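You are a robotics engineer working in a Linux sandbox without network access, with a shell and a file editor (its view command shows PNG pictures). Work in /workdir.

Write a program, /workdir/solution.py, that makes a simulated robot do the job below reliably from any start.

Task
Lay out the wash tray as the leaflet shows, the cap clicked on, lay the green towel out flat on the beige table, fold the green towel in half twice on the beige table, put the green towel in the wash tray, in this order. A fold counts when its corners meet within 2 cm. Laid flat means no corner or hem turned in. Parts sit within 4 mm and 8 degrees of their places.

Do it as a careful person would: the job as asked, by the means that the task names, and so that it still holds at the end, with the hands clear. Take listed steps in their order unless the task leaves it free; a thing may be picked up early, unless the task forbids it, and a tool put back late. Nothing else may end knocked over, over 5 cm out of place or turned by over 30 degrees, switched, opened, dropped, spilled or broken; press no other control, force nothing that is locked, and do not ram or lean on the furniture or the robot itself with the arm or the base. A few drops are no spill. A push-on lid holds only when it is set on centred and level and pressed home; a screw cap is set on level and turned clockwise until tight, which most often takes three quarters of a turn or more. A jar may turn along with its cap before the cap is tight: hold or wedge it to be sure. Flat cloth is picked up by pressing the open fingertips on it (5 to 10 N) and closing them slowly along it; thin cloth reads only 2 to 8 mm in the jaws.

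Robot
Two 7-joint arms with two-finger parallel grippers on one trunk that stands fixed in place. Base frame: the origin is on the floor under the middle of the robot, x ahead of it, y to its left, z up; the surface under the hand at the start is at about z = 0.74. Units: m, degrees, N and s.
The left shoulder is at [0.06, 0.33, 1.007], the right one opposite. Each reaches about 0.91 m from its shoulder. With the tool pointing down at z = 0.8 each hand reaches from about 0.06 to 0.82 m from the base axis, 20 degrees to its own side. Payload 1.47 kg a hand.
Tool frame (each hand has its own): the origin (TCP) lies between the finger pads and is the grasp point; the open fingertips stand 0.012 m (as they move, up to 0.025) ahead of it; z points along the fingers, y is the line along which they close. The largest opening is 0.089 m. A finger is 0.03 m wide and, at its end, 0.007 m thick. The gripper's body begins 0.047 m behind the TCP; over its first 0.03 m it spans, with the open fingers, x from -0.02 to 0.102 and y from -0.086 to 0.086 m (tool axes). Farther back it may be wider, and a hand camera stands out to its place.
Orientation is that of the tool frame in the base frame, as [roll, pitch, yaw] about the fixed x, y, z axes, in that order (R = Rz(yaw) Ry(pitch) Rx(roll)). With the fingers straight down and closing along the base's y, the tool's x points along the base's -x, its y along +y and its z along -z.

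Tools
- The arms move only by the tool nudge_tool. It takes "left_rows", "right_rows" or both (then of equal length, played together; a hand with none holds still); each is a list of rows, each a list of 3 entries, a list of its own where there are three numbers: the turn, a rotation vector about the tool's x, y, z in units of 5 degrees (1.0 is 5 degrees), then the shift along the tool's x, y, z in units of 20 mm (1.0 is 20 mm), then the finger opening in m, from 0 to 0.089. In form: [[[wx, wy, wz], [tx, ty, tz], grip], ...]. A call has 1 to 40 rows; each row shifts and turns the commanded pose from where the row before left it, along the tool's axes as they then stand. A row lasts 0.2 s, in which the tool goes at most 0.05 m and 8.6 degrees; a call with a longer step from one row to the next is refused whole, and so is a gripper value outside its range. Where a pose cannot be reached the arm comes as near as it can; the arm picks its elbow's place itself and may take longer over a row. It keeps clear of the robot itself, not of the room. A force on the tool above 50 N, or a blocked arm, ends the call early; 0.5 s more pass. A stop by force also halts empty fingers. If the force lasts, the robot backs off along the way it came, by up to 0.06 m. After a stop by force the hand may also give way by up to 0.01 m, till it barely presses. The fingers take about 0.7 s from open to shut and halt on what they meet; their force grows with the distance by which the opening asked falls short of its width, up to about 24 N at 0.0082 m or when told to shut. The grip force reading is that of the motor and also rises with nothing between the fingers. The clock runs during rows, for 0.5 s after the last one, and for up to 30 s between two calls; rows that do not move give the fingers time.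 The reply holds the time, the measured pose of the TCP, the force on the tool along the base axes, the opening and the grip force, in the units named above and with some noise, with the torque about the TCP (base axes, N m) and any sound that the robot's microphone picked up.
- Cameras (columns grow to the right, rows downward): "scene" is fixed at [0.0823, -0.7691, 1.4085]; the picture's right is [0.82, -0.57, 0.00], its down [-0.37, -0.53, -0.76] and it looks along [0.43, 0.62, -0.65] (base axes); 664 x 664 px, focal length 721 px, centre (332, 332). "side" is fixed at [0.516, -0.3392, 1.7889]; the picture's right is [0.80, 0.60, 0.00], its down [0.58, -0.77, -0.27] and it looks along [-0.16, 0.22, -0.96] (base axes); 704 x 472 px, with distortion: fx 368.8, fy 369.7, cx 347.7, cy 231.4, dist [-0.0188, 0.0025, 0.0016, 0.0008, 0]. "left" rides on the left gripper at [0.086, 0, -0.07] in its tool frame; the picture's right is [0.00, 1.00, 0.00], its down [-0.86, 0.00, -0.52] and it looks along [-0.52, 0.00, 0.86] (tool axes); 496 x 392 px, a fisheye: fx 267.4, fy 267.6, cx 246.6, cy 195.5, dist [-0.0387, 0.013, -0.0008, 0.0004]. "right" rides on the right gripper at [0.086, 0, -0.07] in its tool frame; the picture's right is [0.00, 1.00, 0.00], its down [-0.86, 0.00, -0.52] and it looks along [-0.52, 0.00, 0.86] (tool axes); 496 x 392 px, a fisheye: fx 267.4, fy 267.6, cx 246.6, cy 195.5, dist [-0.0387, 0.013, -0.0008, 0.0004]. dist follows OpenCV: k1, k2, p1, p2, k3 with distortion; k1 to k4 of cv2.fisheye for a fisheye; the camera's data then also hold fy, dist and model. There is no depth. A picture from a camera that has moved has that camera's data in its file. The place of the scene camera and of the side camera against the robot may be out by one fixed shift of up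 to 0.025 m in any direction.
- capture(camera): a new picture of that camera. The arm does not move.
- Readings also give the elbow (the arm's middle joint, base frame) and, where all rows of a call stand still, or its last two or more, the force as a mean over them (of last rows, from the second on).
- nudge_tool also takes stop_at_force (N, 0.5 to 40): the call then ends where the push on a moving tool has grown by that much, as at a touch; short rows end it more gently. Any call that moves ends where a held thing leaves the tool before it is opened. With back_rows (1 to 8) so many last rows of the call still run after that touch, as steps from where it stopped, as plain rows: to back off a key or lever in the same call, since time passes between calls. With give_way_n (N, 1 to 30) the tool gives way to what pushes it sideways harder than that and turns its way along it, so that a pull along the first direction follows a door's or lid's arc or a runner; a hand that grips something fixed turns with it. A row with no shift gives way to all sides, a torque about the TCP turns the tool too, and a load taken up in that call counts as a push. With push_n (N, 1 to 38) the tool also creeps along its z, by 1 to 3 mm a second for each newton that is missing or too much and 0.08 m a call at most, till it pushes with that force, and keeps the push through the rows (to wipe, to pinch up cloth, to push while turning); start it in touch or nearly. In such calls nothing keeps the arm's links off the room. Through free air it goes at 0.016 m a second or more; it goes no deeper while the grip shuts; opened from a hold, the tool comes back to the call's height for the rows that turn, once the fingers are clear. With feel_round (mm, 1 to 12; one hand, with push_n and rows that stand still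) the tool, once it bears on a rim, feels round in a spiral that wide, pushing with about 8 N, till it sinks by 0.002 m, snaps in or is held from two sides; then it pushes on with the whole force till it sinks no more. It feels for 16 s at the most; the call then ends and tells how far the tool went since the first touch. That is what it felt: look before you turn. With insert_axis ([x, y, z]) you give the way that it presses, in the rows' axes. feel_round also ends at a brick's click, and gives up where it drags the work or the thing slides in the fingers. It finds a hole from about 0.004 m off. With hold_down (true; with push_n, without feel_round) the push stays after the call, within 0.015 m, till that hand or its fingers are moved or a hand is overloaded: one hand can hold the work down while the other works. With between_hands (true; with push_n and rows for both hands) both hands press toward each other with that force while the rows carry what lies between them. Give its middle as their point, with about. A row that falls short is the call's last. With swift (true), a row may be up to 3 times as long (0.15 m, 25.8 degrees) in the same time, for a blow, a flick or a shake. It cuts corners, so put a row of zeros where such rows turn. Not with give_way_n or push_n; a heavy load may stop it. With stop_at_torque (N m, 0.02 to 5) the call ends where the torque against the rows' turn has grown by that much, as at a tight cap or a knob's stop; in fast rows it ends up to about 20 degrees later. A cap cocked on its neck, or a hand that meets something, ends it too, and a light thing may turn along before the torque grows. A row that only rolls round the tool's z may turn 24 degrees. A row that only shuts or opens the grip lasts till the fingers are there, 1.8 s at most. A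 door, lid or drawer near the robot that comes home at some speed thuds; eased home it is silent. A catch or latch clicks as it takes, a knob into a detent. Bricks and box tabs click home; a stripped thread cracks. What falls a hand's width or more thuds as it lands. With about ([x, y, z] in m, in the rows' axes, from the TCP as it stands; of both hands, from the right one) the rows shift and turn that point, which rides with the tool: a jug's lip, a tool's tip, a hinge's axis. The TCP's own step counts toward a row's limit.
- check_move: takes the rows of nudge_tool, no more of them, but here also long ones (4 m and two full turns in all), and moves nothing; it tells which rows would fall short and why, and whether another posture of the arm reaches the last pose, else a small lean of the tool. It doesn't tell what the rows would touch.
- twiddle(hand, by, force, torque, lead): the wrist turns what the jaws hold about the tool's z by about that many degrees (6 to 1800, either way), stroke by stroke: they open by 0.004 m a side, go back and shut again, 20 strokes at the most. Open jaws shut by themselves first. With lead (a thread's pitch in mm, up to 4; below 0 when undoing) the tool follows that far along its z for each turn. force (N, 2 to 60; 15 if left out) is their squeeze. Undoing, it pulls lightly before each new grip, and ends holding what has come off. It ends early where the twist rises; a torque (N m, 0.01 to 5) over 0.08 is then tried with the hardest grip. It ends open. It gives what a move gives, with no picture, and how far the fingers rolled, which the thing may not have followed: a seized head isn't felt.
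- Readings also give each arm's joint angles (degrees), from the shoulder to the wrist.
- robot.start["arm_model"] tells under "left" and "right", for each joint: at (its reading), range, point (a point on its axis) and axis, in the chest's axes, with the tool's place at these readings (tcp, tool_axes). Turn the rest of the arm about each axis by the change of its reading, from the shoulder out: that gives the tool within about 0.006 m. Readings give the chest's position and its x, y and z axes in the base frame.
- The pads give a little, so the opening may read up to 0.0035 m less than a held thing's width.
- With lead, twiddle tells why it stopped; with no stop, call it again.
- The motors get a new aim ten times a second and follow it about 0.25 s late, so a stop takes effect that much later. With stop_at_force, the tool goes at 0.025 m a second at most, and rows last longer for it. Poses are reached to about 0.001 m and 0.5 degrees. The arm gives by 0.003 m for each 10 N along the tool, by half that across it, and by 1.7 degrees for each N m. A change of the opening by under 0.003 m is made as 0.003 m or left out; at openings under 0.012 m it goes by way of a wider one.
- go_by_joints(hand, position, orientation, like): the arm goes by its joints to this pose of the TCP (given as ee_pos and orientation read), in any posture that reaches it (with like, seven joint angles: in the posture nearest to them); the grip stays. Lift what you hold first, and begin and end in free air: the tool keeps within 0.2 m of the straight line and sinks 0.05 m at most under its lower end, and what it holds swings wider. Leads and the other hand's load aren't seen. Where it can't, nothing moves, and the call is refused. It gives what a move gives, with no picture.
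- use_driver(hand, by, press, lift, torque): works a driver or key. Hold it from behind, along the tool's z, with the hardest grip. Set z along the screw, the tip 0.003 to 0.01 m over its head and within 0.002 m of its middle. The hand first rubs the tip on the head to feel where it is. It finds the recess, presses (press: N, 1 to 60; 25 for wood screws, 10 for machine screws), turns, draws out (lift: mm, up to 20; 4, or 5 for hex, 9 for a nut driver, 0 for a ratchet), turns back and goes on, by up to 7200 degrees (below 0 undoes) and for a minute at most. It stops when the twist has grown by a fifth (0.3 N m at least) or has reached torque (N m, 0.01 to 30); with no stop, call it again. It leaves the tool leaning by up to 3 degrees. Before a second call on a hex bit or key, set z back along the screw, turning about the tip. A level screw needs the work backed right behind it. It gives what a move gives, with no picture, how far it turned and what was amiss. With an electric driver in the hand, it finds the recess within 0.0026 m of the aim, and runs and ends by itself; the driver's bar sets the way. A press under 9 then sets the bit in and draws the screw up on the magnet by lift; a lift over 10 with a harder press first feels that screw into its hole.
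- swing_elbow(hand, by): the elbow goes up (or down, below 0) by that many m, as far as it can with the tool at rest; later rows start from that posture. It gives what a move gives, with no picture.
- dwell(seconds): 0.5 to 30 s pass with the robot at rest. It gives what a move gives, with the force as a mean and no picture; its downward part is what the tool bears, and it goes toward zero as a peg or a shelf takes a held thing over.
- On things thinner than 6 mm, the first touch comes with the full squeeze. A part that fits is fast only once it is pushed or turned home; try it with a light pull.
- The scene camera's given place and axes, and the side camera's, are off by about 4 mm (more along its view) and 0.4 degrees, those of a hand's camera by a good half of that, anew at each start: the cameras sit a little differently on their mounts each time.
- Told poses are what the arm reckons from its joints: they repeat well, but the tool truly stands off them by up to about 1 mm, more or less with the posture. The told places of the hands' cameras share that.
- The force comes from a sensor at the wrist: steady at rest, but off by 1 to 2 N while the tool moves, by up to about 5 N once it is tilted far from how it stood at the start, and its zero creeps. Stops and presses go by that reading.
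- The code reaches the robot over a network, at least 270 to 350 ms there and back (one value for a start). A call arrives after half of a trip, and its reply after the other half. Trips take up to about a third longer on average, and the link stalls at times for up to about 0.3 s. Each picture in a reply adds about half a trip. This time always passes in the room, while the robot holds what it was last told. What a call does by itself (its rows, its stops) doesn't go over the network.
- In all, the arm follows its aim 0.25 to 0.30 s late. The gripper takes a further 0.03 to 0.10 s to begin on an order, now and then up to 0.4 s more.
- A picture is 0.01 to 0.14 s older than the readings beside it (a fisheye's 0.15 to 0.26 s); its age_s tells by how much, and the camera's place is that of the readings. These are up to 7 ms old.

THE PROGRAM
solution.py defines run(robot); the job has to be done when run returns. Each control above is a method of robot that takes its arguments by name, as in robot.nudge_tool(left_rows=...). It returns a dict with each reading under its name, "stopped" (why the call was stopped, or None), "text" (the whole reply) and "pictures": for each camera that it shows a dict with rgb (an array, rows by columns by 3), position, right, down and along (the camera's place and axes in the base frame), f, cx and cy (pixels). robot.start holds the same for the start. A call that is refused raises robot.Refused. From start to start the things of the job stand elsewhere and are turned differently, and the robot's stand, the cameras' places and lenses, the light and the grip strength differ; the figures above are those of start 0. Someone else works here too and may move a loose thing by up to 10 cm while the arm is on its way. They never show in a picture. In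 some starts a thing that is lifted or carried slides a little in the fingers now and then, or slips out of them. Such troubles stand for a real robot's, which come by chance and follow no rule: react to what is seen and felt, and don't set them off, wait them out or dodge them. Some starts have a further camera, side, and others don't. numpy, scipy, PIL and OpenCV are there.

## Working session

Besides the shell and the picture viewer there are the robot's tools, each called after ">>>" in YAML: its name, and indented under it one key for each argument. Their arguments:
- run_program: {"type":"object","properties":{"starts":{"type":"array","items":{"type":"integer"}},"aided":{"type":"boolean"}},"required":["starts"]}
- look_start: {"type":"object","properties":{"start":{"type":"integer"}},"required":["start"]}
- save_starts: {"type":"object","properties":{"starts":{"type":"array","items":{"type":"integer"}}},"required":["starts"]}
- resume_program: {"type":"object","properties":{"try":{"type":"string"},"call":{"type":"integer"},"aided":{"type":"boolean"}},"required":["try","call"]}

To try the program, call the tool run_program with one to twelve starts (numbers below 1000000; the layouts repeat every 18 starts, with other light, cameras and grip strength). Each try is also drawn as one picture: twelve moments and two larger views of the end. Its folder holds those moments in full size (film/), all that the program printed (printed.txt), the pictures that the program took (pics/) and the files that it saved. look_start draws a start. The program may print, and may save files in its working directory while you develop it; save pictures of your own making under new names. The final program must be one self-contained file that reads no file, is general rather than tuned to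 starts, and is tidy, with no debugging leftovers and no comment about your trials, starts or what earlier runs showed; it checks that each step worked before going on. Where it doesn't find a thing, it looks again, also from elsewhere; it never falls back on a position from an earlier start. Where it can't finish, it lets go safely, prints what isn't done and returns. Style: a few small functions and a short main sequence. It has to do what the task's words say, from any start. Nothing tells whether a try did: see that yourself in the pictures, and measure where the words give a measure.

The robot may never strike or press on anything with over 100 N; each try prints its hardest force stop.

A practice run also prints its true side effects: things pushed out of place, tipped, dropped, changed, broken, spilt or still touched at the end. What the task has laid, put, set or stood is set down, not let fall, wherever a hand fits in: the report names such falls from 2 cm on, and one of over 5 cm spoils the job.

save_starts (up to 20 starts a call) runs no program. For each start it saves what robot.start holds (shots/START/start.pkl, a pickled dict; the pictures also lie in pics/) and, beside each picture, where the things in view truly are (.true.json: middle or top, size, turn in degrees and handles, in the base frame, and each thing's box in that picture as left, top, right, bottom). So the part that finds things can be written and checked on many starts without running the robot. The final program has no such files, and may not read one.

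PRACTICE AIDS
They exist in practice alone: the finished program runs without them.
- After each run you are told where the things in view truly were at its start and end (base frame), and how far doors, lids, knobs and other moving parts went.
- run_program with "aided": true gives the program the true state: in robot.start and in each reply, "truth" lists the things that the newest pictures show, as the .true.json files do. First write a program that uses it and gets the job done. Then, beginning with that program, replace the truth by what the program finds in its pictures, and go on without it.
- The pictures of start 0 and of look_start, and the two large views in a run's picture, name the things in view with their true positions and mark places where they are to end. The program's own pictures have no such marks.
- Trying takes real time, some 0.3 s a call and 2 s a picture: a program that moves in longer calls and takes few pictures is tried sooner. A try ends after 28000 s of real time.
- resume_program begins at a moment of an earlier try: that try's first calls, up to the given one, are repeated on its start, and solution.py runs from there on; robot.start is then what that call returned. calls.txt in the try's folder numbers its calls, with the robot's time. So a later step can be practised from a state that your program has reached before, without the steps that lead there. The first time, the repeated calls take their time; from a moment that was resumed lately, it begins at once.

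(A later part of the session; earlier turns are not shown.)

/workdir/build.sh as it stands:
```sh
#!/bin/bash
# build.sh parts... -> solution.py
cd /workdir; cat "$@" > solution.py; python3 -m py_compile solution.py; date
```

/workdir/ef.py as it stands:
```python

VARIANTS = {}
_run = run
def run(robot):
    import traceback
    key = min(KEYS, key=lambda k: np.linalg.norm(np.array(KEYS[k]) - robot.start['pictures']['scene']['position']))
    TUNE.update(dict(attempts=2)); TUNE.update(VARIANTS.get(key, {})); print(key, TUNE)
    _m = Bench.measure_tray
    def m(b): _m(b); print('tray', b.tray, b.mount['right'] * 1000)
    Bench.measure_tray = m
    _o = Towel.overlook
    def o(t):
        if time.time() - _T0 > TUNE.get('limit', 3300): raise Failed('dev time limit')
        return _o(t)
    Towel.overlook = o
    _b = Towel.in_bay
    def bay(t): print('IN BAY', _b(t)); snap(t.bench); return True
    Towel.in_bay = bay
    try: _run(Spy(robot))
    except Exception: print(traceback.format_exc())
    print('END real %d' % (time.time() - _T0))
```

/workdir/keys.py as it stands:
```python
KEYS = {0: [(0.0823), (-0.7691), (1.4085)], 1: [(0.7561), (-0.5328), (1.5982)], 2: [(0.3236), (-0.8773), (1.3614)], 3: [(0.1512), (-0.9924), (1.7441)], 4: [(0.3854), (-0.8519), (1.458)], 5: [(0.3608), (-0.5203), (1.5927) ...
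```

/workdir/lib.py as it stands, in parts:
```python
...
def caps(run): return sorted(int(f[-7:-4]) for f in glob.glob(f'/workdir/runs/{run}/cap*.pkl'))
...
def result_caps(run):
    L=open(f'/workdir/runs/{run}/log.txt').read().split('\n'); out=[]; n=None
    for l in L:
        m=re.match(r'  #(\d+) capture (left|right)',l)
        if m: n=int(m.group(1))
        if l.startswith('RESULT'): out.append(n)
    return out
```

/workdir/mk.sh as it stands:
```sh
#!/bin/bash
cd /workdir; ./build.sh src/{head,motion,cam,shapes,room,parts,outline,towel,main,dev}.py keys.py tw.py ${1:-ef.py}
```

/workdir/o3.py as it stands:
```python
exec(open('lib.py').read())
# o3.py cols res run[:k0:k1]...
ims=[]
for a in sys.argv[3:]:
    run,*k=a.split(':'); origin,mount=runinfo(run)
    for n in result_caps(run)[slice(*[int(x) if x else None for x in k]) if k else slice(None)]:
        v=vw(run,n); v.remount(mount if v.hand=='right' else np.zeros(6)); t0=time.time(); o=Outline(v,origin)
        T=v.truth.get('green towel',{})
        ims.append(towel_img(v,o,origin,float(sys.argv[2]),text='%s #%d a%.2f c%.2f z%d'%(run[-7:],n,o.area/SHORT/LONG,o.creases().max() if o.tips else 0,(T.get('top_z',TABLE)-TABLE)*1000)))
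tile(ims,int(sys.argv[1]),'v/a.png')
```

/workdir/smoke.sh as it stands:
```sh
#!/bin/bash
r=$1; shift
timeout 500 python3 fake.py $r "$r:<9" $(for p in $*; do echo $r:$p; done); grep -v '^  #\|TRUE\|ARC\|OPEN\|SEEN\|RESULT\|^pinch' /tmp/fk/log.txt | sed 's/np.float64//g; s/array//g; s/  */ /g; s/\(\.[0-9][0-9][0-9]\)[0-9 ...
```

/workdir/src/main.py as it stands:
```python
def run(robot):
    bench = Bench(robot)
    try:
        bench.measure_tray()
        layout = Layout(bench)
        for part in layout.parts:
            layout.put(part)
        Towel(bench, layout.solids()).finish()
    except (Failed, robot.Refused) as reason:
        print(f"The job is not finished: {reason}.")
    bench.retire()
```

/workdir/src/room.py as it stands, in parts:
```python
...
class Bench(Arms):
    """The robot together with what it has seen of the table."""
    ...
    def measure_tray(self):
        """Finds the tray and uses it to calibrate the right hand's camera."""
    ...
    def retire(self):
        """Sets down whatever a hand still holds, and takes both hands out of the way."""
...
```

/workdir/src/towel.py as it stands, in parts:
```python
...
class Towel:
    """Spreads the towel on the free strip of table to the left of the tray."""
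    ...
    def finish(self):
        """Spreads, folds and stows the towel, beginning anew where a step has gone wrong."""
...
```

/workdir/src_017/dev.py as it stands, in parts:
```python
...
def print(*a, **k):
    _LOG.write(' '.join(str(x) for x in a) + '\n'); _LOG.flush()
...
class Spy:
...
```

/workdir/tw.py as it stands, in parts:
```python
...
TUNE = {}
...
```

```bash
cd /workdir; cat > eg.py <<'E'

def run(robot):
    import traceback
    try:
        b = Bench(Spy(robot)); b.measure_tray(); TUNE['attempts'] = 1
        Towel(b, b.leaflet).finish(); b.retire()
    except Exception: print(traceback.format_exc())
E
./mk.sh eg.py; python3 -c "
exec(open('lib.py').read())
for r in ('017_start2','017_start4'): print(result_caps(r), caps(r))"; 
```

```text
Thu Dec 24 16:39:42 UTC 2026
[35, 63, 84, 105, 129, 147, 160] [3, 5, 7, 9, 11, 13, 16, 20, 24, 25, 35, 46, 63, 84, 105, 120, 129, 140, 147, 154, 156, 160, 161]
[50, 82, 103, 124, 148, 166, 179] [4, 6, 8, 10, 12, 14, 17, 21, 25, 26, 50, 65, 82, 103, 124, 139, 148, 159, 166, 173, 175, 179, 180]
```

```bash
cd /workdir; N=60 ./smoke.sh 017_start2 25 46 84 105 129 147 160
```

```text
leaflet [0.37 0.06 0. 0. ] 69.784
Traceback (most recent call last):
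 File "solution.py", line 1388, in run
 Towel(b, b.leaflet).finish(); b.retire()
 ~~~~~~~~~~~~~~~~~~~~~~~~~~^^
 File "solution.py", line 1280, in finish
 corners = self.spread(self.overlook(), force=attempt > 0)
 ~~~~~~~~~~~~~^^
 File "solution.py", line 982, in overlook
 outline = self.see(y=y)
 File "solution.py", line 976, in see
 return Outline(bench.look(hand), self.origin)
 ~~~~~~~~~~^^^^^^
 File "solution.py", line 446, in look
 return View(self.robot.capture(camera=hand)["pictures"][hand], self.mount[hand], self.beige[hand])
 File "solution.py", line 219, in __init__
 self.focal = np.([picture["f"], picture["fy"]])
 ~~~~~~~^^^^^^
KeyError: 'fy'
```

```bash
cd /workdir; N=60 ./smoke.sh 017_start2 35 46 84 105 129 147 160; wc -l solution.py
```

```text
leaflet [0.37 0.06 0. 0. ] 69.784
corners 0 24 [([0.217, 0.172]), ([0.171, 0.107]), (0.257)] [(119, 4), (108, 4), (70, 1), (86, 4)]
open_out left [-0.038 0.318] 70.877 (0, (-93.909))
tail (([-0.059, 0.276]), (90.626), (-97.880), 1, (0.287))
corners 0 3 [([0.276, 0.243]), ([0.396, 0.405]), (0.981)] [(93, 4), (86, 5), (89, 3), (92, 5)]
lay_by [([0.161, 0.206]), ([0.171, 0.603])] [((55.677), (1.0), (88.572))]
span 0.46
lay 1.0 0.39
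corners 0 0 [([0.273, 0.279 ]), ([0.397, 0.400]), (1.053)] [(87, 8), (90, 4), (88, 4), (92, 2)]
corners 0 0 [([0.273, 0.279 ]), ([0.397, 0.400]), (1.053)] [(87, 8), (90, 4), (88, 4), (92, 2)]
fold {'right': (0, (-90.322)), 'left': ((26.207), (89.677))}
 PINCHED [[-101, 573, 3], [171, 580, 3], [173, 182, 3], [-103, 181, 3]] top 9 {'l': [133, 553, 29], 'r': [134, 203, 29]}
ends [(0.06), (0.06)]
corners 1 0 [([0.139, 0.138]), ([0.402 , 0.401]), (0.537)] [(86, 4), (83, 7), (87, 6), (85, 7)]
corners 1 0 [([0.139, 0.138]), ([0.402 , 0.401]), (0.537)] [(86, 4), (83, 7), (87, 6), (85, 7)]
fold {'left': ((63.194), (-180.167))}
 PINCHED [[-101, 572, 3], [-101, 565, 18], [-101, 180, 10], [-107, 181, 3]] top 19 {'l': [-45, 217, 29]}
ends [(0.06)]
corners 2 0 [([0.145, 0.143]), ([0.215, 0.201]), (0.294)] [(92, 6), (94, 6), (88, 6), (98, 3)]
corners 2 0 [([0.145, 0.143]), ([0.215, 0.201]), (0.294)] [(92, 6), (94, 6), (88, 6), (98, 3)]
stow (0, (-181.390))
 PINCHED [[-101, 587, 3], [-103, 581, 9], [-98, 596, 18], [-102, 582, 24]] top 42 {'r': [-39, 453, 29]}
corners 2 0 [([0.127, 0.141 ]), ([0.201, 0.187]), (0.267)] [(113, 2), (95, 3), (75, 9), (93, 1)]
in bay -0.126 0.020 -0.065 0.138
1389 solution.py
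```

```bash
cd /workdir; ./mk.sh
```

```text
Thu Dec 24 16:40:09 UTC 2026
```

>>> run_program:
  starts: [0,1,5,7,10,13]
  aided: true

```text
start 0: the program ran to its end; ended at 1222 s after 497 calls; force stops 1, the hardest at 53 N; side effects: none; picture: runs/018_start0/film.png
truly, at the start (base frame, m): white soap dish middle [0.528, -0.166, 0.749], turned -150.0 degrees; pink soap middle [0.727, 0.026, 0.753], turned -154.0 degrees; orange hand scrubber middle [0.603, -0.041, 0.755], turned -97.0 degrees; yellow lotion bottle middle [0.631, 0.252, 0.793], turned -22.0 degrees; white push cap middle [0.737, -0.072, 0.751], turned 62.0 degrees; green towel middle [0.339, 0.038, 0.766], its own corners [[0.343, 0.023, 0.743], [0.319, -0.077, 0.755], [0.277, 0.118, 0.743], [0.441, 0.013, 0.753]], 23% lying open; beige table top [0.547, 0.183, 0.74], turned 90.0 degrees; wash tray top [0.351, -0.39, 0.746], turned 90.0 degrees; pink fridge bottle middle [0.445, 0.26, 0.815], turned 90.0 degrees; pink fridge bottle middle [0.54, 0.26, 0.815], turned 90.0 degrees; steel brush cup middle [0.35, 0.25, 0.77], turned -90.0 degrees; pink fridge bottle middle [0.54, 0.35, 0.815], turned 90.0 degrees; small yellow funnel middle [0.445, 0.35, 0.775], turned 90.0 degrees; short bottle brush middle [0.272, 0.295, 0.806], turned -90.0 degrees; small yellow funnel middle [0.35, 0.34, 0.775], turned 90.0 degrees; black funnel peg middle [0.295, 0.425, 0.795], turned -90.0 degrees
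truly, at the end (base frame, m): white soap dish middle [0.565, -0.294, 0.769], turned -104.0 degrees; pink soap middle [0.565, -0.293, 0.777], turned -103.0 degrees; orange hand scrubber middle [0.544, -0.385, 0.773], turned -103.0 degrees; yellow lotion bottle middle [0.524, -0.464, 0.801], turned -103.0 degrees; white push cap middle [0.524, -0.464, 0.853], turned 155.0 degrees; green towel middle [0.421, -0.004, 0.744], its own corners [[0.296, 0.199, 0.743], [0.573, 0.183, 0.743], [0.531, -0.213, 0.743], [0.27, -0.183, 0.758]], 97% lying open; beige table top [0.547, 0.183, 0.74], turned 90.0 degrees; wash tray top [0.399, -0.34, 0.746], turned 76.0 degrees; pink fridge bottle middle [0.445, 0.26, 0.815], turned 90.0 degrees; black funnel peg middle [0.295, 0.425, 0.795], turned -90.0 degrees; pink fridge bottle middle [0.54, 0.35, 0.815], turned 90.0 degrees; black funnel peg middle [0.295, 0.48, 0.795], turned -90.0 degrees; small yellow funnel middle [0.35, 0.34, 0.775], turned 90.0 degrees; short bottle brush middle [0.272, 0.295, 0.806], turned -90.0 degrees; white bottle peg middle [0.295, 0.54, 0.803], turned -90.0 degrees; small yellow funnel middle [0.445, 0.35, 0.775], turned 90.0 degrees

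start 1: the program ran to its end; ended at 948 s after 404 calls; force stops 0; side effects: none; picture: runs/018_start1/film.png
truly, at the start (base frame, m): white soap dish middle [0.642, 0.023, 0.749], turned 74.0 degrees; pink soap middle [0.459, -0.102, 0.753], turned 81.0 degrees; orange hand scrubber middle [0.56, 0.141, 0.755], turned -57.0 degrees; yellow lotion bottle middle [0.648, 0.251, 0.793], turned 127.0 degrees; white push cap middle [0.715, 0.157, 0.751], turned 91.0 degrees; green towel middle [0.351, 0.096, 0.763], its own corners [[0.359, 0.08, 0.743], [0.294, -0.009, 0.751], [0.319, 0.169, 0.762], [0.471, 0.053, 0.743]], 25% lying open; beige table top [0.547, 0.233, 0.74], turned 90.0 degrees; wash tray top [0.351, -0.34, 0.746], turned 90.0 degrees; pink fridge bottle middle [0.445, 0.31, 0.815], turned 90.0 degrees; pink fridge bottle middle [0.54, 0.31, 0.815], turned 90.0 degrees; pink fridge bottle middle [0.54, 0.4, 0.815], turned 90.0 degrees; steel brush cup middle [0.35, 0.3, 0.77], turned -90.0 degrees; wash tray middle [0.395, -0.34, 0.754], turned -90.0 degrees; small yellow funnel middle [0.445, 0.4, 0.775], turned 90.0 degrees; small yellow funnel middle [0.35, 0.39, 0.775], turned 90.0 degrees; short bottle brush middle [0.272, 0.345, 0.806], turned -90.0 degrees
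truly, at the end (base frame, m): white soap dish middle [0.512, -0.254, 0.769], turned 90.0 degrees; pink soap middle [0.511, -0.257, 0.777], turned 90.0 degrees; orange hand scrubber middle [0.51, -0.347, 0.773], turned -89.0 degrees; yellow lotion bottle middle [0.512, -0.43, 0.801], turned -91.0 degrees; white push cap middle [0.512, -0.43, 0.853], turned 92.0 degrees; green towel middle [0.357, -0.329, 0.759], its own corners [[0.288, -0.247, 0.749], [0.29, -0.243, 0.755], [0.293, -0.226, 0.758], [0.294, -0.236, 0.776]], 27% lying open; beige table top [0.547, 0.233, 0.74], turned 90.0 degrees; wash tray top [0.362, -0.34, 0.746], turned 90.0 degrees; pink fridge bottle middle [0.445, 0.31, 0.815], turned 90.0 degrees; pink fridge bottle middle [0.54, 0.4, 0.815], turned 90.0 degrees; black funnel peg middle [0.295, 0.475, 0.795], turned -90.0 degrees; short bottle brush middle [0.272, 0.345, 0.806], turned -90.0 degrees; small yellow funnel middle [0.35, 0.39, 0.775], turned 90.0 degrees; pink fridge bottle middle [0.54, 0.31, 0.815], turned 90.0 degrees; steel brush cup middle [0.349, 0.306, 0.77], turned -91.0 degrees; small yellow funnel middle [0.445, 0.4, 0.775], turned 90.0 degrees

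start 5: the program ran to its end; ended at 1185 s after 447 calls; force stops 0; side effects: none; picture: runs/018_start5/film.png
truly, at the start (base frame, m): white soap dish middle [0.514, -0.004, 0.749], turned 155.0 degrees; pink soap middle [0.809, 0.139, 0.753], turned -98.0 degrees; orange hand scrubber middle [0.633, -0.016, 0.755], turned -154.0 degrees; yellow lotion bottle middle [0.67, 0.114, 0.793], turned 104.0 degrees; white push cap middle [0.659, 0.302, 0.751], turned 119.0 degrees; green towel middle [0.511, 0.214, 0.764], its own corners [[0.502, 0.199, 0.743], [0.429, 0.133, 0.751], [0.525, 0.322, 0.743], [0.598, 0.139, 0.747]], 24% lying open; beige table top [0.648, 0.332, 0.74], turned 90.0 degrees; wash tray top [0.451, -0.24, 0.746], turned 90.0 degrees; pink fridge bottle middle [0.545, 0.41, 0.815], turned 90.0 degrees; pink fridge bottle middle [0.64, 0.41, 0.815], turned 90.0 degrees; steel brush cup middle [0.45, 0.4, 0.77], turned -90.0 degrees; short bottle brush middle [0.372, 0.445, 0.806], turned -90.0 degrees; pink fridge bottle middle [0.64, 0.5, 0.815], turned 90.0 degrees; small yellow funnel middle [0.45, 0.49, 0.775], turned 90.0 degrees; small yellow funnel middle [0.545, 0.5, 0.775], turned 90.0 degrees; black funnel peg middle [0.395, 0.575, 0.795], turned -90.0 degrees
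truly, at the end (base frame, m): white soap dish middle [0.601, -0.156, 0.769], turned 90.0 degrees; pink soap middle [0.6, -0.155, 0.777], turned -90.0 degrees; orange hand scrubber middle [0.602, -0.247, 0.773], turned -90.0 degrees; yellow lotion bottle middle [0.601, -0.33, 0.801], turned -88.0 degrees; white push cap middle [0.601, -0.33, 0.853], turned -149.0 degrees; green towel middle [0.487, 0.133, 0.745], its own corners [[0.628, 0.315, 0.743], [0.425, 0.329, 0.743], [0.403, -0.061, 0.743], [0.622, -0.049, 0.752]], 84% lying open; beige table top [0.648, 0.332, 0.74], turned 90.0 degrees; wash tray top [0.451, -0.24, 0.746], turned 90.0 degrees; short bottle brush middle [0.372, 0.445, 0.806], turned -90.0 degrees; pink fridge bottle middle [0.545, 0.41, 0.815], turned 90.0 degrees; steel brush cup middle [0.45, 0.4, 0.77], turned -90.0 degrees; small yellow funnel middle [0.45, 0.49, 0.775], turned 90.0 degrees; black funnel peg middle [0.395, 0.575, 0.795], turned -90.0 degrees; pink fridge bottle middle [0.64, 0.41, 0.815], turned 90.0 degrees; black funnel peg middle [0.395, 0.63, 0.795], turned -90.0 degrees; small yellow funnel middle [0.545, 0.5, 0.775], turned 90.0 degrees

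start 7: the program ran to its end; ended at 1257 s after 481 calls; force stops 0; side effects: none; picture: runs/018_start7/film.png
truly, at the start (base frame, m): white soap dish middle [0.632, 0.001, 0.749], turned -94.0 degrees; pink soap middle [0.657, 0.11, 0.753], turned 76.0 degrees; orange hand scrubber middle [0.783, 0.158, 0.755], turned 164.0 degrees; yellow lotion bottle middle [0.68, 0.238, 0.793], turned 89.0 degrees; white push cap middle [0.755, 0.363, 0.751], turned 0.0 degrees; green towel middle [0.418, 0.208, 0.763], its own corners [[0.423, 0.192, 0.743], [0.358, 0.104, 0.751], [0.387, 0.301, 0.743], [0.531, 0.151, 0.747]], 25% lying open; beige table top [0.647, 0.333, 0.74], turned 90.0 degrees; wash tray top [0.451, -0.24, 0.746], turned 90.0 degrees; pink fridge bottle middle [0.545, 0.41, 0.815], turned 90.0 degrees; steel brush cup middle [0.45, 0.4, 0.77], turned -90.0 degrees; short bottle brush middle [0.372, 0.445, 0.806], turned -90.0 degrees; pink fridge bottle middle [0.64, 0.41, 0.815], turned 90.0 degrees; small yellow funnel middle [0.45, 0.49, 0.775], turned 90.0 degrees; small yellow funnel middle [0.545, 0.5, 0.775], turned 90.0 degrees; pink fridge bottle middle [0.64, 0.5, 0.815], turned 90.0 degrees; black funnel peg middle [0.395, 0.575, 0.795], turned -90.0 degrees
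truly, at the end (base frame, m): white soap dish middle [0.612, -0.152, 0.769], turned -91.0 degrees; pink soap middle [0.612, -0.152, 0.777], turned 89.0 degrees; orange hand scrubber middle [0.612, -0.246, 0.773], turned -92.0 degrees; yellow lotion bottle middle [0.608, -0.328, 0.801], turned -93.0 degrees; white push cap middle [0.608, -0.328, 0.853], turned 104.0 degrees; green towel middle [0.501, 0.14, 0.747], its own corners [[0.633, 0.051, 0.743], [0.416, -0.085, 0.754], [0.642, 0.216, 0.751], [0.437, 0.376, 0.755]], 57% lying open; beige table top [0.647, 0.333, 0.74], turned 90.0 degrees; wash tray top [0.46, -0.234, 0.746], turned 89.0 degrees; short bottle brush middle [0.372, 0.445, 0.806], turned -90.0 degrees; pink fridge bottle middle [0.545, 0.41, 0.815], turned 90.0 degrees; steel brush cup middle [0.45, 0.4, 0.77], turned -90.0 degrees; small yellow funnel middle [0.45, 0.49, 0.775], turned 90.0 degrees; black funnel peg middle [0.395, 0.575, 0.795], turned -90.0 degrees; pink fridge bottle middle [0.64, 0.41, 0.815], turned 90.0 degrees; black funnel peg middle [0.395, 0.63, 0.795], turned -90.0 degrees; small yellow funnel middle [0.545, 0.5, 0.775], turned 90.0 degrees

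start 10: the program ran to its end; ended at 805 s after 330 calls; force stops 0; side effects: none; picture: runs/018_start10/film.png
truly, at the start (base frame, m): white soap dish middle [0.714, -0.108, 0.749], turned 102.0 degrees; pink soap middle [0.508, -0.226, 0.753], turned -38.0 degrees; orange hand scrubber middle [0.723, 0.006, 0.755], turned 20.0 degrees; yellow lotion bottle middle [0.635, 0.049, 0.793], turned -127.0 degrees; white push cap middle [0.628, 0.138, 0.751], turned -99.0 degrees; green towel middle [0.428, 0.0, 0.766], its own corners [[0.427, -0.013, 0.743], [0.365, -0.095, 0.755], [0.425, 0.071, 0.743], [0.538, -0.047, 0.743]], 21% lying open; beige table top [0.597, 0.133, 0.74], turned 90.0 degrees; wash tray top [0.401, -0.44, 0.746], turned 90.0 degrees; pink fridge bottle middle [0.495, 0.21, 0.815], turned 90.0 degrees; pink fridge bottle middle [0.59, 0.21, 0.815], turned 90.0 degrees; steel brush cup middle [0.4, 0.2, 0.77], turned -90.0 degrees; short bottle brush middle [0.322, 0.245, 0.806], turned -90.0 degrees; pink fridge bottle middle [0.59, 0.3, 0.815], turned 90.0 degrees; small yellow funnel middle [0.4, 0.29, 0.775], turned 90.0 degrees; small yellow funnel middle [0.495, 0.3, 0.775], turned 90.0 degrees; black funnel peg middle [0.345, 0.375, 0.795], turned -90.0 degrees
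truly, at the end (base frame, m): white soap dish middle [0.555, -0.355, 0.769], turned 90.0 degrees; pink soap middle [0.555, -0.356, 0.777], turned -90.0 degrees; orange hand scrubber middle [0.554, -0.448, 0.773], turned 91.0 degrees; yellow lotion bottle middle [0.555, -0.53, 0.801], turned -95.0 degrees; white push cap middle [0.555, -0.53, 0.853], turned -17.0 degrees; green towel middle [0.397, -0.424, 0.759], its own corners [[0.333, -0.325, 0.762], [0.326, -0.338, 0.764], [0.344, -0.329, 0.749], [0.328, -0.332, 0.751]], 26% lying open; beige table top [0.597, 0.133, 0.74], turned 90.0 degrees; wash tray top [0.405, -0.441, 0.746], turned 90.0 degrees; black funnel peg middle [0.345, 0.375, 0.795], turned -90.0 degrees; black funnel peg middle [0.345, 0.43, 0.795], turned -90.0 degrees; white bottle peg middle [0.345, 0.49, 0.803], turned -90.0 degrees; white bottle peg middle [0.345, 0.555, 0.803], turned -90.0 degrees; small yellow funnel middle [0.4, 0.29, 0.775], turned 90.0 degrees; pink fridge bottle middle [0.495, 0.21, 0.815], turned 90.0 degrees; short bottle brush middle [0.322, 0.245, 0.806], turned -90.0 degrees; peg strip middle [0.345, 0.5, 0.75], turned -90.0 degrees

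start 13: the program ran to its end; ended at 1139 s after 481 calls; force stops 0; side effects: none; picture: runs/018_start13/film.png
truly, at the start (base frame, m): white soap dish middle [0.419, -0.151, 0.749], turned -121.0 degrees; pink soap middle [0.588, 0.092, 0.753], turned 10.0 degrees; orange hand scrubber middle [0.679, 0.201, 0.755], turned -15.0 degrees; yellow lotion bottle middle [0.621, -0.044, 0.793], turned 78.0 degrees; white push cap middle [0.713, -0.026, 0.751], turned 136.0 degrees; green towel middle [0.362, 0.037, 0.764], its own corners [[0.355, 0.019, 0.743], [0.259, -0.024, 0.75], [0.39, 0.126, 0.743], [0.437, -0.068, 0.744]], 25% lying open; beige table top [0.547, 0.183, 0.74], turned 90.0 degrees; wash tray top [0.351, -0.39, 0.746], turned 90.0 degrees; pink fridge bottle middle [0.445, 0.26, 0.815], turned 90.0 degrees; wash tray leaflet middle [0.721, -0.345, 0.873], turned -93.0 degrees; pink fridge bottle middle [0.54, 0.26, 0.815], turned 90.0 degrees; wash tray middle [0.395, -0.39, 0.754], turned -90.0 degrees; pink fridge bottle middle [0.54, 0.35, 0.815], turned 90.0 degrees; steel brush cup middle [0.35, 0.25, 0.77], turned -90.0 degrees; short bottle brush middle [0.272, 0.295, 0.806], turned -90.0 degrees; small yellow funnel middle [0.445, 0.35, 0.775], turned 90.0 degrees
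truly, at the end (base frame, m): white soap dish middle [0.501, -0.304, 0.769], turned -90.0 degrees; pink soap middle [0.5, -0.303, 0.777], turned -89.0 degrees; orange hand scrubber middle [0.501, -0.397, 0.773], turned 90.0 degrees; yellow lotion bottle middle [0.501, -0.48, 0.801], turned -88.0 degrees; white push cap middle [0.501, -0.48, 0.853], turned 148.0 degrees; green towel middle [0.393, 0.036, 0.758], its own corners [[0.318, -0.078, 0.744], [0.305, -0.027, 0.743], [0.423, 0.034, 0.758], [0.374, 0.034, 0.775]], 28% lying open; beige table top [0.547, 0.183, 0.74], turned 90.0 degrees; wash tray top [0.351, -0.39, 0.746], turned 90.0 degrees; pink fridge bottle middle [0.445, 0.26, 0.815], turned 90.0 degrees; black funnel peg middle [0.295, 0.425, 0.795], turned -90.0 degrees; pink fridge bottle middle [0.54, 0.35, 0.815], turned 90.0 degrees; black funnel peg middle [0.295, 0.48, 0.795], turned -90.0 degrees; small yellow funnel middle [0.35, 0.34, 0.775], turned 90.0 degrees; white bottle peg middle [0.295, 0.54, 0.803], turned -90.0 degrees; short bottle brush middle [0.272, 0.295, 0.806], turned -90.0 degrees; small yellow funnel middle [0.445, 0.35, 0.775], turned 90.0 degrees
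```

```bash
cd /workdir; cat > sl.sh <<'E'
#!/bin/bash
# sl.sh run [regex]: short log
grep -v '^  #\|TRUE' runs/$1/log.txt | grep -E "${2:-.}" | sed 's/np.float64//g; s/array//g; s/  */ /g; s/, /,/g; s/\[ /[/g; s/\(\.[0-9][0-9][0-9]\)[0-9]*/\1/g; s/[()]//g; s/d01,12,23,30,02,13/d/' | cut -c1-${W:-170}
E
chmod +x sl.sh; for s in 0 1 5 7 10 13; do echo == $s; ./sl.sh 018_start$s '^(plan|seated|down|The job|END|Trace|leaflet)|NOT FOUND' | cut -c1-100 | awk '{printf "%s | ", $0} END{print ""}' | sed 's/plan /\nplan /g' | sed 's/\[[^]]*\]//' | cut -c1-220; grep -m1 'RESULT' runs/018_start$s/log.txt | cut -c1-25; done
```

```text
== 0
leaflet  71.709 | 
plan soap dish 0.017,'right',180,0,0.058, [0.528 -0.166 0.786] | down [-0. -0.000 0.003] 0.000 | seated soap dish 0.000 0.027 8.041e-05 | 
plan soap 0.020,'right',180,-15,0.044, [0.723 0.024 0.826] | down [-0.000 -0.000 0.003] 0.0 | 
plan soap 0.016,'right',180,0,0.044, [0.475 -0.100 0.792] | down [-0.000 -0.000 0.000] 3.345e-05 | spot soap dish NOT FOUND [[0.500,-0.304,0.02 ,89.606],0.329] | seated soap 0.000 0.211 0.000 | 
plan scrubber 0.016,'right',0,0,0.032, [0.602 -0.039 0.860] | down [0.000 -0.000 0.000] 0.000 | seated scrubber 0.002 0.150 0.000 | 
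plan bottle 0.010,'left',160,0,0.05, [0.629 0.251 0.858] | down [-0.000 0.000 0.000] 0.0 | 
plan bottle 0.030,'right',0,0,0.05, [0.475 -0.100 0.888] | down [-0. -0. 0.000] 0.005 | seated bottle 0.001 16.916 -0.000 | 
plan bottle 0.014,'right',0,0,0.05, [0.500 -0.481 0.852] | down [-0.000 -0.000 0.000] 0.0 | seated bottle 0.000 0.969 5.676e-05 | 
plan cap 0.014,'left',200,30,0.033, [0.734 -0.063 0.788 ] | 
plan cap 0.025,'left',40,-30,0.033, [0.797 -0.039 0.788 ] | down [-0.000 -0.000 0.000] 0.0 | 
plan cap 0.014,'right',0,0,0.033, [0.534 -0.039 0.784] | down [0.000 0.000 0.000] 0.001 | The job is not finished: dev time limit. | END real 3504 | 
RESULT see real 759 [[-52
== 1
leaflet  59.483 | 
plan soap dish 0.013,'right',0,0,0.058, [0.643 0.022 0.786] | 
plan soap dish 0.013,'right',180,0,0.058, [0.641 0.022 0.786] | 
plan soap dish 0.012,'right',180,0,0.058, [0.550 0.025 0.786] | down [0.000 0.001 0.000] 0.000 | seated soap dish 0.000 0.167 0.001 | 
plan soap 0.015,'right',0,0,0.044, [0.459 -0.101 0.792] | down [-0.000 -0.000 0.000] 0.0 | seated soap 0.002 0.122 0.001 | 
plan scrubber 0.016,'right',180,0,0.032, [0.560 0.143 0.860] | down [0.000 -0.000 0.009] 0.006 | seated scrubber 0.001 1.555 0.001 | 
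plan bottle 0.025,'left',0,0,0.05, [0.651 0.251 0.823] | down [-0.000 -0. 0.000] 0.0 | 
plan bottle 0.030,'right',0,0,0.05, [0.544 -0.110 0.888] | down [0.000 0.000 -0.000] 0.005 | seated bottle 0.001 44.986 0.000 | 
plan bottle 0.014,'right',0,0,0.05, [0.509 -0.431 0.852] | down [0.000 0.000 -0.000] 0.004 | seated bottle 0.000 1.341 0.000 | 
plan cap 0.028,'left',0,0,0.033, [0.717 0.157 0.784] | down [0.000 -0.000 -0.000] 0.0 | 
plan cap 0.015,'right',0,0,0.033, [0.543 -0.109 0.784] | down [-0.000 0.000 0.000] 0.000 | END real 2466 | 
RESULT see real 798 [[-46
== 5
leaflet  53.743 | 
plan soap dish 0.014,'right',0,0,0.058, [0.512 -0.003 0.786] | down [0.000 -0.000 0.001 ] 0.001 | seated soap dish 0.000 0.131 -0.000 | 
plan soap 0.014,'left',90,-15,0.074, [0.806 0.140 0.851 ] | down [-0.000 0.000 -0.000] 0.0 | 
plan soap 0.016,'right',0,0,0.044, [0.514 -0.01 0.792] | down [0.000 0.000 0.000] 0.0 | spot soap dish NOT FOUND [[0.599,-0.155,0.02 ,89.981],0.348] | seated soap 0.001 0.065 -3.498e-05 | 
plan scrubber 0.030,'right',0,0,0.032, [0.631 -0.012 0.860] | down [-0.000 0.000 0.000] 0.0 | seated scrubber 0.001 0.683 0.000 | 
plan bottle 0.038,'left',0,0,0.05, [0.670 0.114 0.823] | down [0.000 0.000 0.000] 0.0 | 
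plan bottle 0.030,'right',0,0,0.05, [0.514 -0.009 0.888] | down [-0. -0. -0.] 0.002 | seated bottle 0.000 2.723 -9.227e-05 | 
plan cap 0.012,'left',0,0,0.033, [0.660 0.304 0.784] | down [-0.000 -0.000 -0.000] 0.0 | 
plan cap 0.013,'right',0,0,0.033, [0.513 -0.009 0.784] | down [0.000 -0.000 0.001 ] 0.000 | The job is not finished: dev time limit. | END real 3389 | 
RESULT see real 679 [[7, 
== 7
leaflet  61.828 | 
plan soap dish 0.021,'right',0,0,0.058, [0.632 0.001 0.786] | down [0.000 0.001 -0. ] 0.000 | seated soap dish 0.001 0.005 0.001 | 
plan soap 0.045,'left',0,0,0.044, [0.656 0.109 0.792] | down [0.000 0.001 -0.002] 0.0 | 
plan soap 0.015,'right',0,0,0.044, [0.635 -0.008 0.792] | down [0.000 0.000 -0. ] 0.001 | spot soap dish NOT FOUND [[0.600,-0.152,0.02 ,89.867],0.348] | seated soap 0.000 0.148 0.000 | 
plan scrubber 0.021,'left',90,-15,0.076, [0.782 0.159 0.787] | down [-0.000 -0.000 0.000] 0.0 | 
plan scrubber 0.030,'right',0,0,0.032, [0.635 -0.008 0.860] | down [-0.000 0. -0.000] 0.000 | seated scrubber 0.002 0.641 0.001 | 
plan bottle 0.066,'left',20,0,0.05, [0.680 0.236 0.823] | down [0.000 -0.000 0.000] 0.0 | 
plan bottle 0.030,'right',0,0,0.05, [0.635 -0.007 0.888] | down [-0.000 -0.000 0.000] 0.000 | seated bottle 0.000 6.467 0.000 | 
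plan bottle 0.014,'right',0,0,0.05, [0.604 -0.327 0.852] | down [0.000 -0.000 0.000] 0.0 | seated bottle 0.000 0.275 0.000 | 
plan cap 0.027,'left',0,0,0.033, [0.757 0.364 0.784] | down [0.000 -0.000 0.000] 0.0 | 
plan cap 0.015,'right',20,0,0.033, [0.635 -0.006 0.784] | down [0.001 0.000 0.000] 0.000 | The job is not finished: dev time limit. | END real 3391 | 
RESULT see real 868 [[-75
== 10
leaflet  47.667 | 
plan soap dish 0.011,'right',180,0,0.058, [0.715 -0.107 0.851] | down [0.000 -0.000 0.002] 0.001 | seated soap dish 0.001 0.188 0.000 | 
plan soap 0.015,'right',0,0,0.044, [0.507 -0.225 0.792] | down [-0.000 -0.000 0.000] 0.0 | spot soap dish NOT FOUND [[0.550,-0.351,0.02 ,90.183],0.306] | seated soap 0.001 0.427 0.000 | 
plan scrubber 0.007,'left',0,-15,0.032, [0.719 0.008 0.794] | down [0.000 -0.000 0.000] 0.0 | 
plan scrubber 0.030,'right',0,0,0.032, [0.584 -0.148 0.860] | down [0.000 -0.001 0.003] 0.0 | seated scrubber 0.002 1.704 0.000 | 
plan bottle 0.030,'right',0,0,0.05, [0.633 0.049 0.888] | down [-0.000 -0.000 -0.001] 0.004 | seated bottle 0.000 3.993 0.000 | 
plan cap 0.021,'right',240,15,0.033, [0.623 0.133 0.789] | down [0.001 0.000 0.000] 0.0 | 
plan cap 0.013,'right',20,0,0.033, [0.59 -0.148 0.784] | 
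plan cap 0.014,'right',0,0,0.033, [0.576 -0.183 0.784] | down [0.001 -0.000 -0.000] 0.002 | END real 1885 | 
RESULT see real 798 [[-23
== 13
leaflet  57.994 | 
plan soap dish 0.021,'right',0,0,0.058, [0.418 -0.148 0.786] | down [0.000 -0.000 0.000] 0.0 | seated soap dish 0.001 0.296 0.000 | 
plan soap 0.015,'right',0,0,0.044, [0.587 0.093 0.792] | down [-0. 0. 0.002] 0.0 | spot soap dish NOT FOUND [[0.500,-0.303,0.02 ,90.331],0.303] | seated soap 0.001 0.014 0.000 | 
plan scrubber 0.028,'left',0,0,0.032, [0.679 0.205 0.795] | down [0.000 -0.000 0.000] 0.0 | 
plan scrubber 0.030,'right',0,0,0.032, [0.535 -0.159 0.860] | down [0.000 0.000 0.000] 0.0 | seated scrubber 0.001 0.900 0.000 | 
plan bottle 0.030,'right',0,0,0.05, [0.622 -0.043 0.888] | down [0.000 -0.000 0.000] 0.001 | seated bottle 0.000 6.917 0.000 | 
plan bottle 0.014,'right',0,0,0.05, [0.501 -0.479 0.852] | down [-0.000 -0.000 -0.000] 0.0 | seated bottle 0.000 0.914 3.823e-05 | 
plan cap 0.030,'right',0,-15,0.033, [0.709 -0.022 0.789] | down [0.000 -0.000 -0.001] 0.0 | 
plan cap 0.013,'right',0,0,0.033, [0.535 -0.099 0.784] | down [0.000 0. 0.001] 0.000 | The job is not finished: dev time limit. | END real 3328 | 
RESULT see real 661 [[-41
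```

```bash
cd /workdir; n=$(grep -n '^plan cap' runs/018_start0/log.txt | head -1 | cut -d: -f1); sed 's/np.float64//g; s/array//g; s/  */ /g; s/\[ /[/g' runs/018_start0/log.txt | sed -n "$n,$((n+34))p" | cut -c1-260; grep -h -B1 -A1 'heard: snap' runs/018_*/log.txt | grep nudge | sed 's/ q\[[^]]*\]//' | cut -c1-130
```

```text
plan cap ((0.014026163193410367), 'left', (200, 30, 0.033), ([0.415 , -0.0998, 0. , 21.7331])) [0.7345 -0.0634 0.788 ]
 #180 355.4 (22.2) nudge r [0.4603, -0.5372, 1.0092] F[0.2, 0.4, -0.8] g88.5/0 q[-29, -5, 2, 115, 0, 69, 97] 
 #181 361.5 (8.2) go_by r [0.36, -0.3998, 1.0999] F[0.0, 0.2, -0.3] g88.5/0 q[-15, -20, -1, 113, 4, 100, -161] 
 #182 368.2 (7.2) go_by l [0.7145, -0.0122, 1.0099] F[0.1, -0.3, 0.7] g61.6/0 q[22, 39, 0, 62, 24, 59, 124] 
 #183 370.5 (2.1) nudge l [0.7142, -0.0133, 0.8689] F[0.2, -0.2, 0.6] g88.8/0 q[21, 45, 2, 74, 30, 41, 114] 
 #184 capture left real 634 took 1.5
spot cap [0.7423 -0.0776 0. 91.5075] 0.56
 #185 373.2 (2.8) nudge l [0.7298, -0.0452, 0.8154] F[0.1, -0.3, 0.5] g88.8/0 q[23, 57, 2, 63, 29, 40, 117] 
 TRUE white push cap [0.797, -0.042, 0.751] 66.0 0
 #186 capture left real 639 took 1.5
spot cap [0.8035 -0.0463 0. 91.5075] 0.45
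plan cap ((0.025792692154810504), 'left', (40, -30, 0.033), ([0.5349, -0.0398, 0. , 80.4504])) [0.7974 -0.0393 0.788 ]
 #187 377.4 (5.0) nudge l [0.7292, -0.0455, 1.0098] F[0.3, -0.3, 0.5] g88.8/0 q[24, 49, -1, 46, 24, 64, 128] 
 #188 382.4 (7.5) go_by l [0.7609, 0.0019, 1.0098] F[0.0, -0.3, 0.3] g88.8/0 q[20, 44, 3, 55, 12, 53, -31] 
 #189 383.9 (1.9) nudge l [0.7617, 0.0013, 0.8711] F[0.3, -0.4, 0.9] g88.8/0 q[20, 50, 3, 68, 17, 34, -38] 
 #190 capture left real 656 took 1.8
spot cap [0.797 -0.044 0. 91.5075] 1.0
 #191 386.1 (2.5) nudge l [0.7735, -0.0182, 0.8138] F[0.1, -0.4, 0.2] g88.8/0 q[21, 60, 3, 60, 16, 33, -37] 
 #192 capture left real 661 took 1.8
spot cap [0.7958 -0.044 0. 91.5075] 0.84
 #193 388.0 (2.4) nudge l [0.78, -0.0258, 0.798] F[0.0, -0.4, 0.2] g52.9/0 q[22, 64, 3, 54, 16, 34, -36] 
 #194 390.1 (2.9) nudge {'stop_at_force': 5} l [0.7895, -0.0369, 0.7747] F[0.1, -0.3, 0.4] g53.2/0 q[23, 73, 3, 43, 15, 37, -35] 
 #195 391.8 (2.3) nudge l [0.7897, -0.0371, 0.7734] F[0.11, -0.4, 0.26] g36.7/0 q[23, 73, 3, 43, 15, 37, -35] 
 #196 393.6 (3.5) nudge l [0.7897, -0.0371, 0.7735] F[0.11, -0.41, 0.31] g32.8/24 q[23, 73, 3, 43, 15, 37, -35] 
 TRUE white push cap [0.795, -0.044, 0.752] 66.0 0
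 #197 397.1 (6.9) nudge l [0.5304, -0.0312, 0.7884] F[0.5, -0.1, 0.3] g32.8/23 q[15, 30, 24, 122, 27, 1, -53] 
 TRUE white push cap [0.535, -0.039, 0.766] 54.0 0
 #198 399.1 (3.6) nudge {'stop_at_force': 4} l [0.5297, -0.0323, 0.7735] F[0.1, -0.3, 1.0] g32.8/23 q[14, 33, 24, 122, 26, 0, -53] STOP
 TRUE white push cap [0.534, -0.04, 0.752] 54.0 0
down [-0.0005 -0.0005 0.0005] 0.0
 #199 400.9 (2.8) nudge l [0.5298, -0.0319, 0.7735] F[0.14, -0.25, 0.36] g44.8/0 q[14, 33, 24, 122, 26, 0, -53] 
 TRUE white push cap [0.534, -0.04, 0.751] 54.0 0
 #200 402.4 (1.4) nudge l [0.5165, -0.0095, 0.8167] F[0.2, 0.0, 0.1] g44.8/0 q[9, 23, 28, 128, 28, 4, -54] 
plan cap ((0.01437634420538457), 'right', (0, 0, 0.033), ([0.5007, -0.4804, 0.102 , -179. ])) [0.5349 -0.0398 0.7845]
 #201 404.3 (2.0) nudge l [0.5175, -0.0087, 1.01] F[0.2, -0.4, 0.2] g44.8/0 q[9, 0, 24, 119, 22, 34, -41] 
  #217 439.2 (4.1) nudge {'push_n': 10} r [0.5023, -0.4806, 0.8707] F[-0.99, 0.82, 8.14] g31.9/21  heard: snap
  #217 451.7 (4.3) nudge {'push_n': 10} r [0.5118, -0.4305, 0.8706] F[-2.63, 0.15, 8.23] g32.8/27  heard: snap
  #202 449.5 (6.4) nudge {'push_n': 10} r [0.5574, -0.5301, 0.8701] F[-0.82, 0.03, 8.75] g31.8/26  heard: snap
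  #194 374.2 (4.8) nudge {'push_n': 10} r [0.5024, -0.4797, 0.8713] F[-2.65, -0.4, 8.19] g32.8/27  heard: snap
  #188 410.2 (6.7) nudge {'push_n': 10} r [0.6034, -0.33, 0.8714] F[-1.73, -0.72, 8.2] g32.8/27  heard: snap
  #234 516.0 (6.1) nudge {'push_n': 10} r [0.6075, -0.327, 0.8708] F[-1.64, -0.37, 9.1] g32.8/27  heard: snap
```

```bash
cd /workdir; python3 o3.py 9 0.0028 018_start0 018_start13 018_start5 018_start7 && python3 -c "
import cv2; print(cv2.imread('v/a.png').shape)"
```

```text
(1032, 1872, 3)
```

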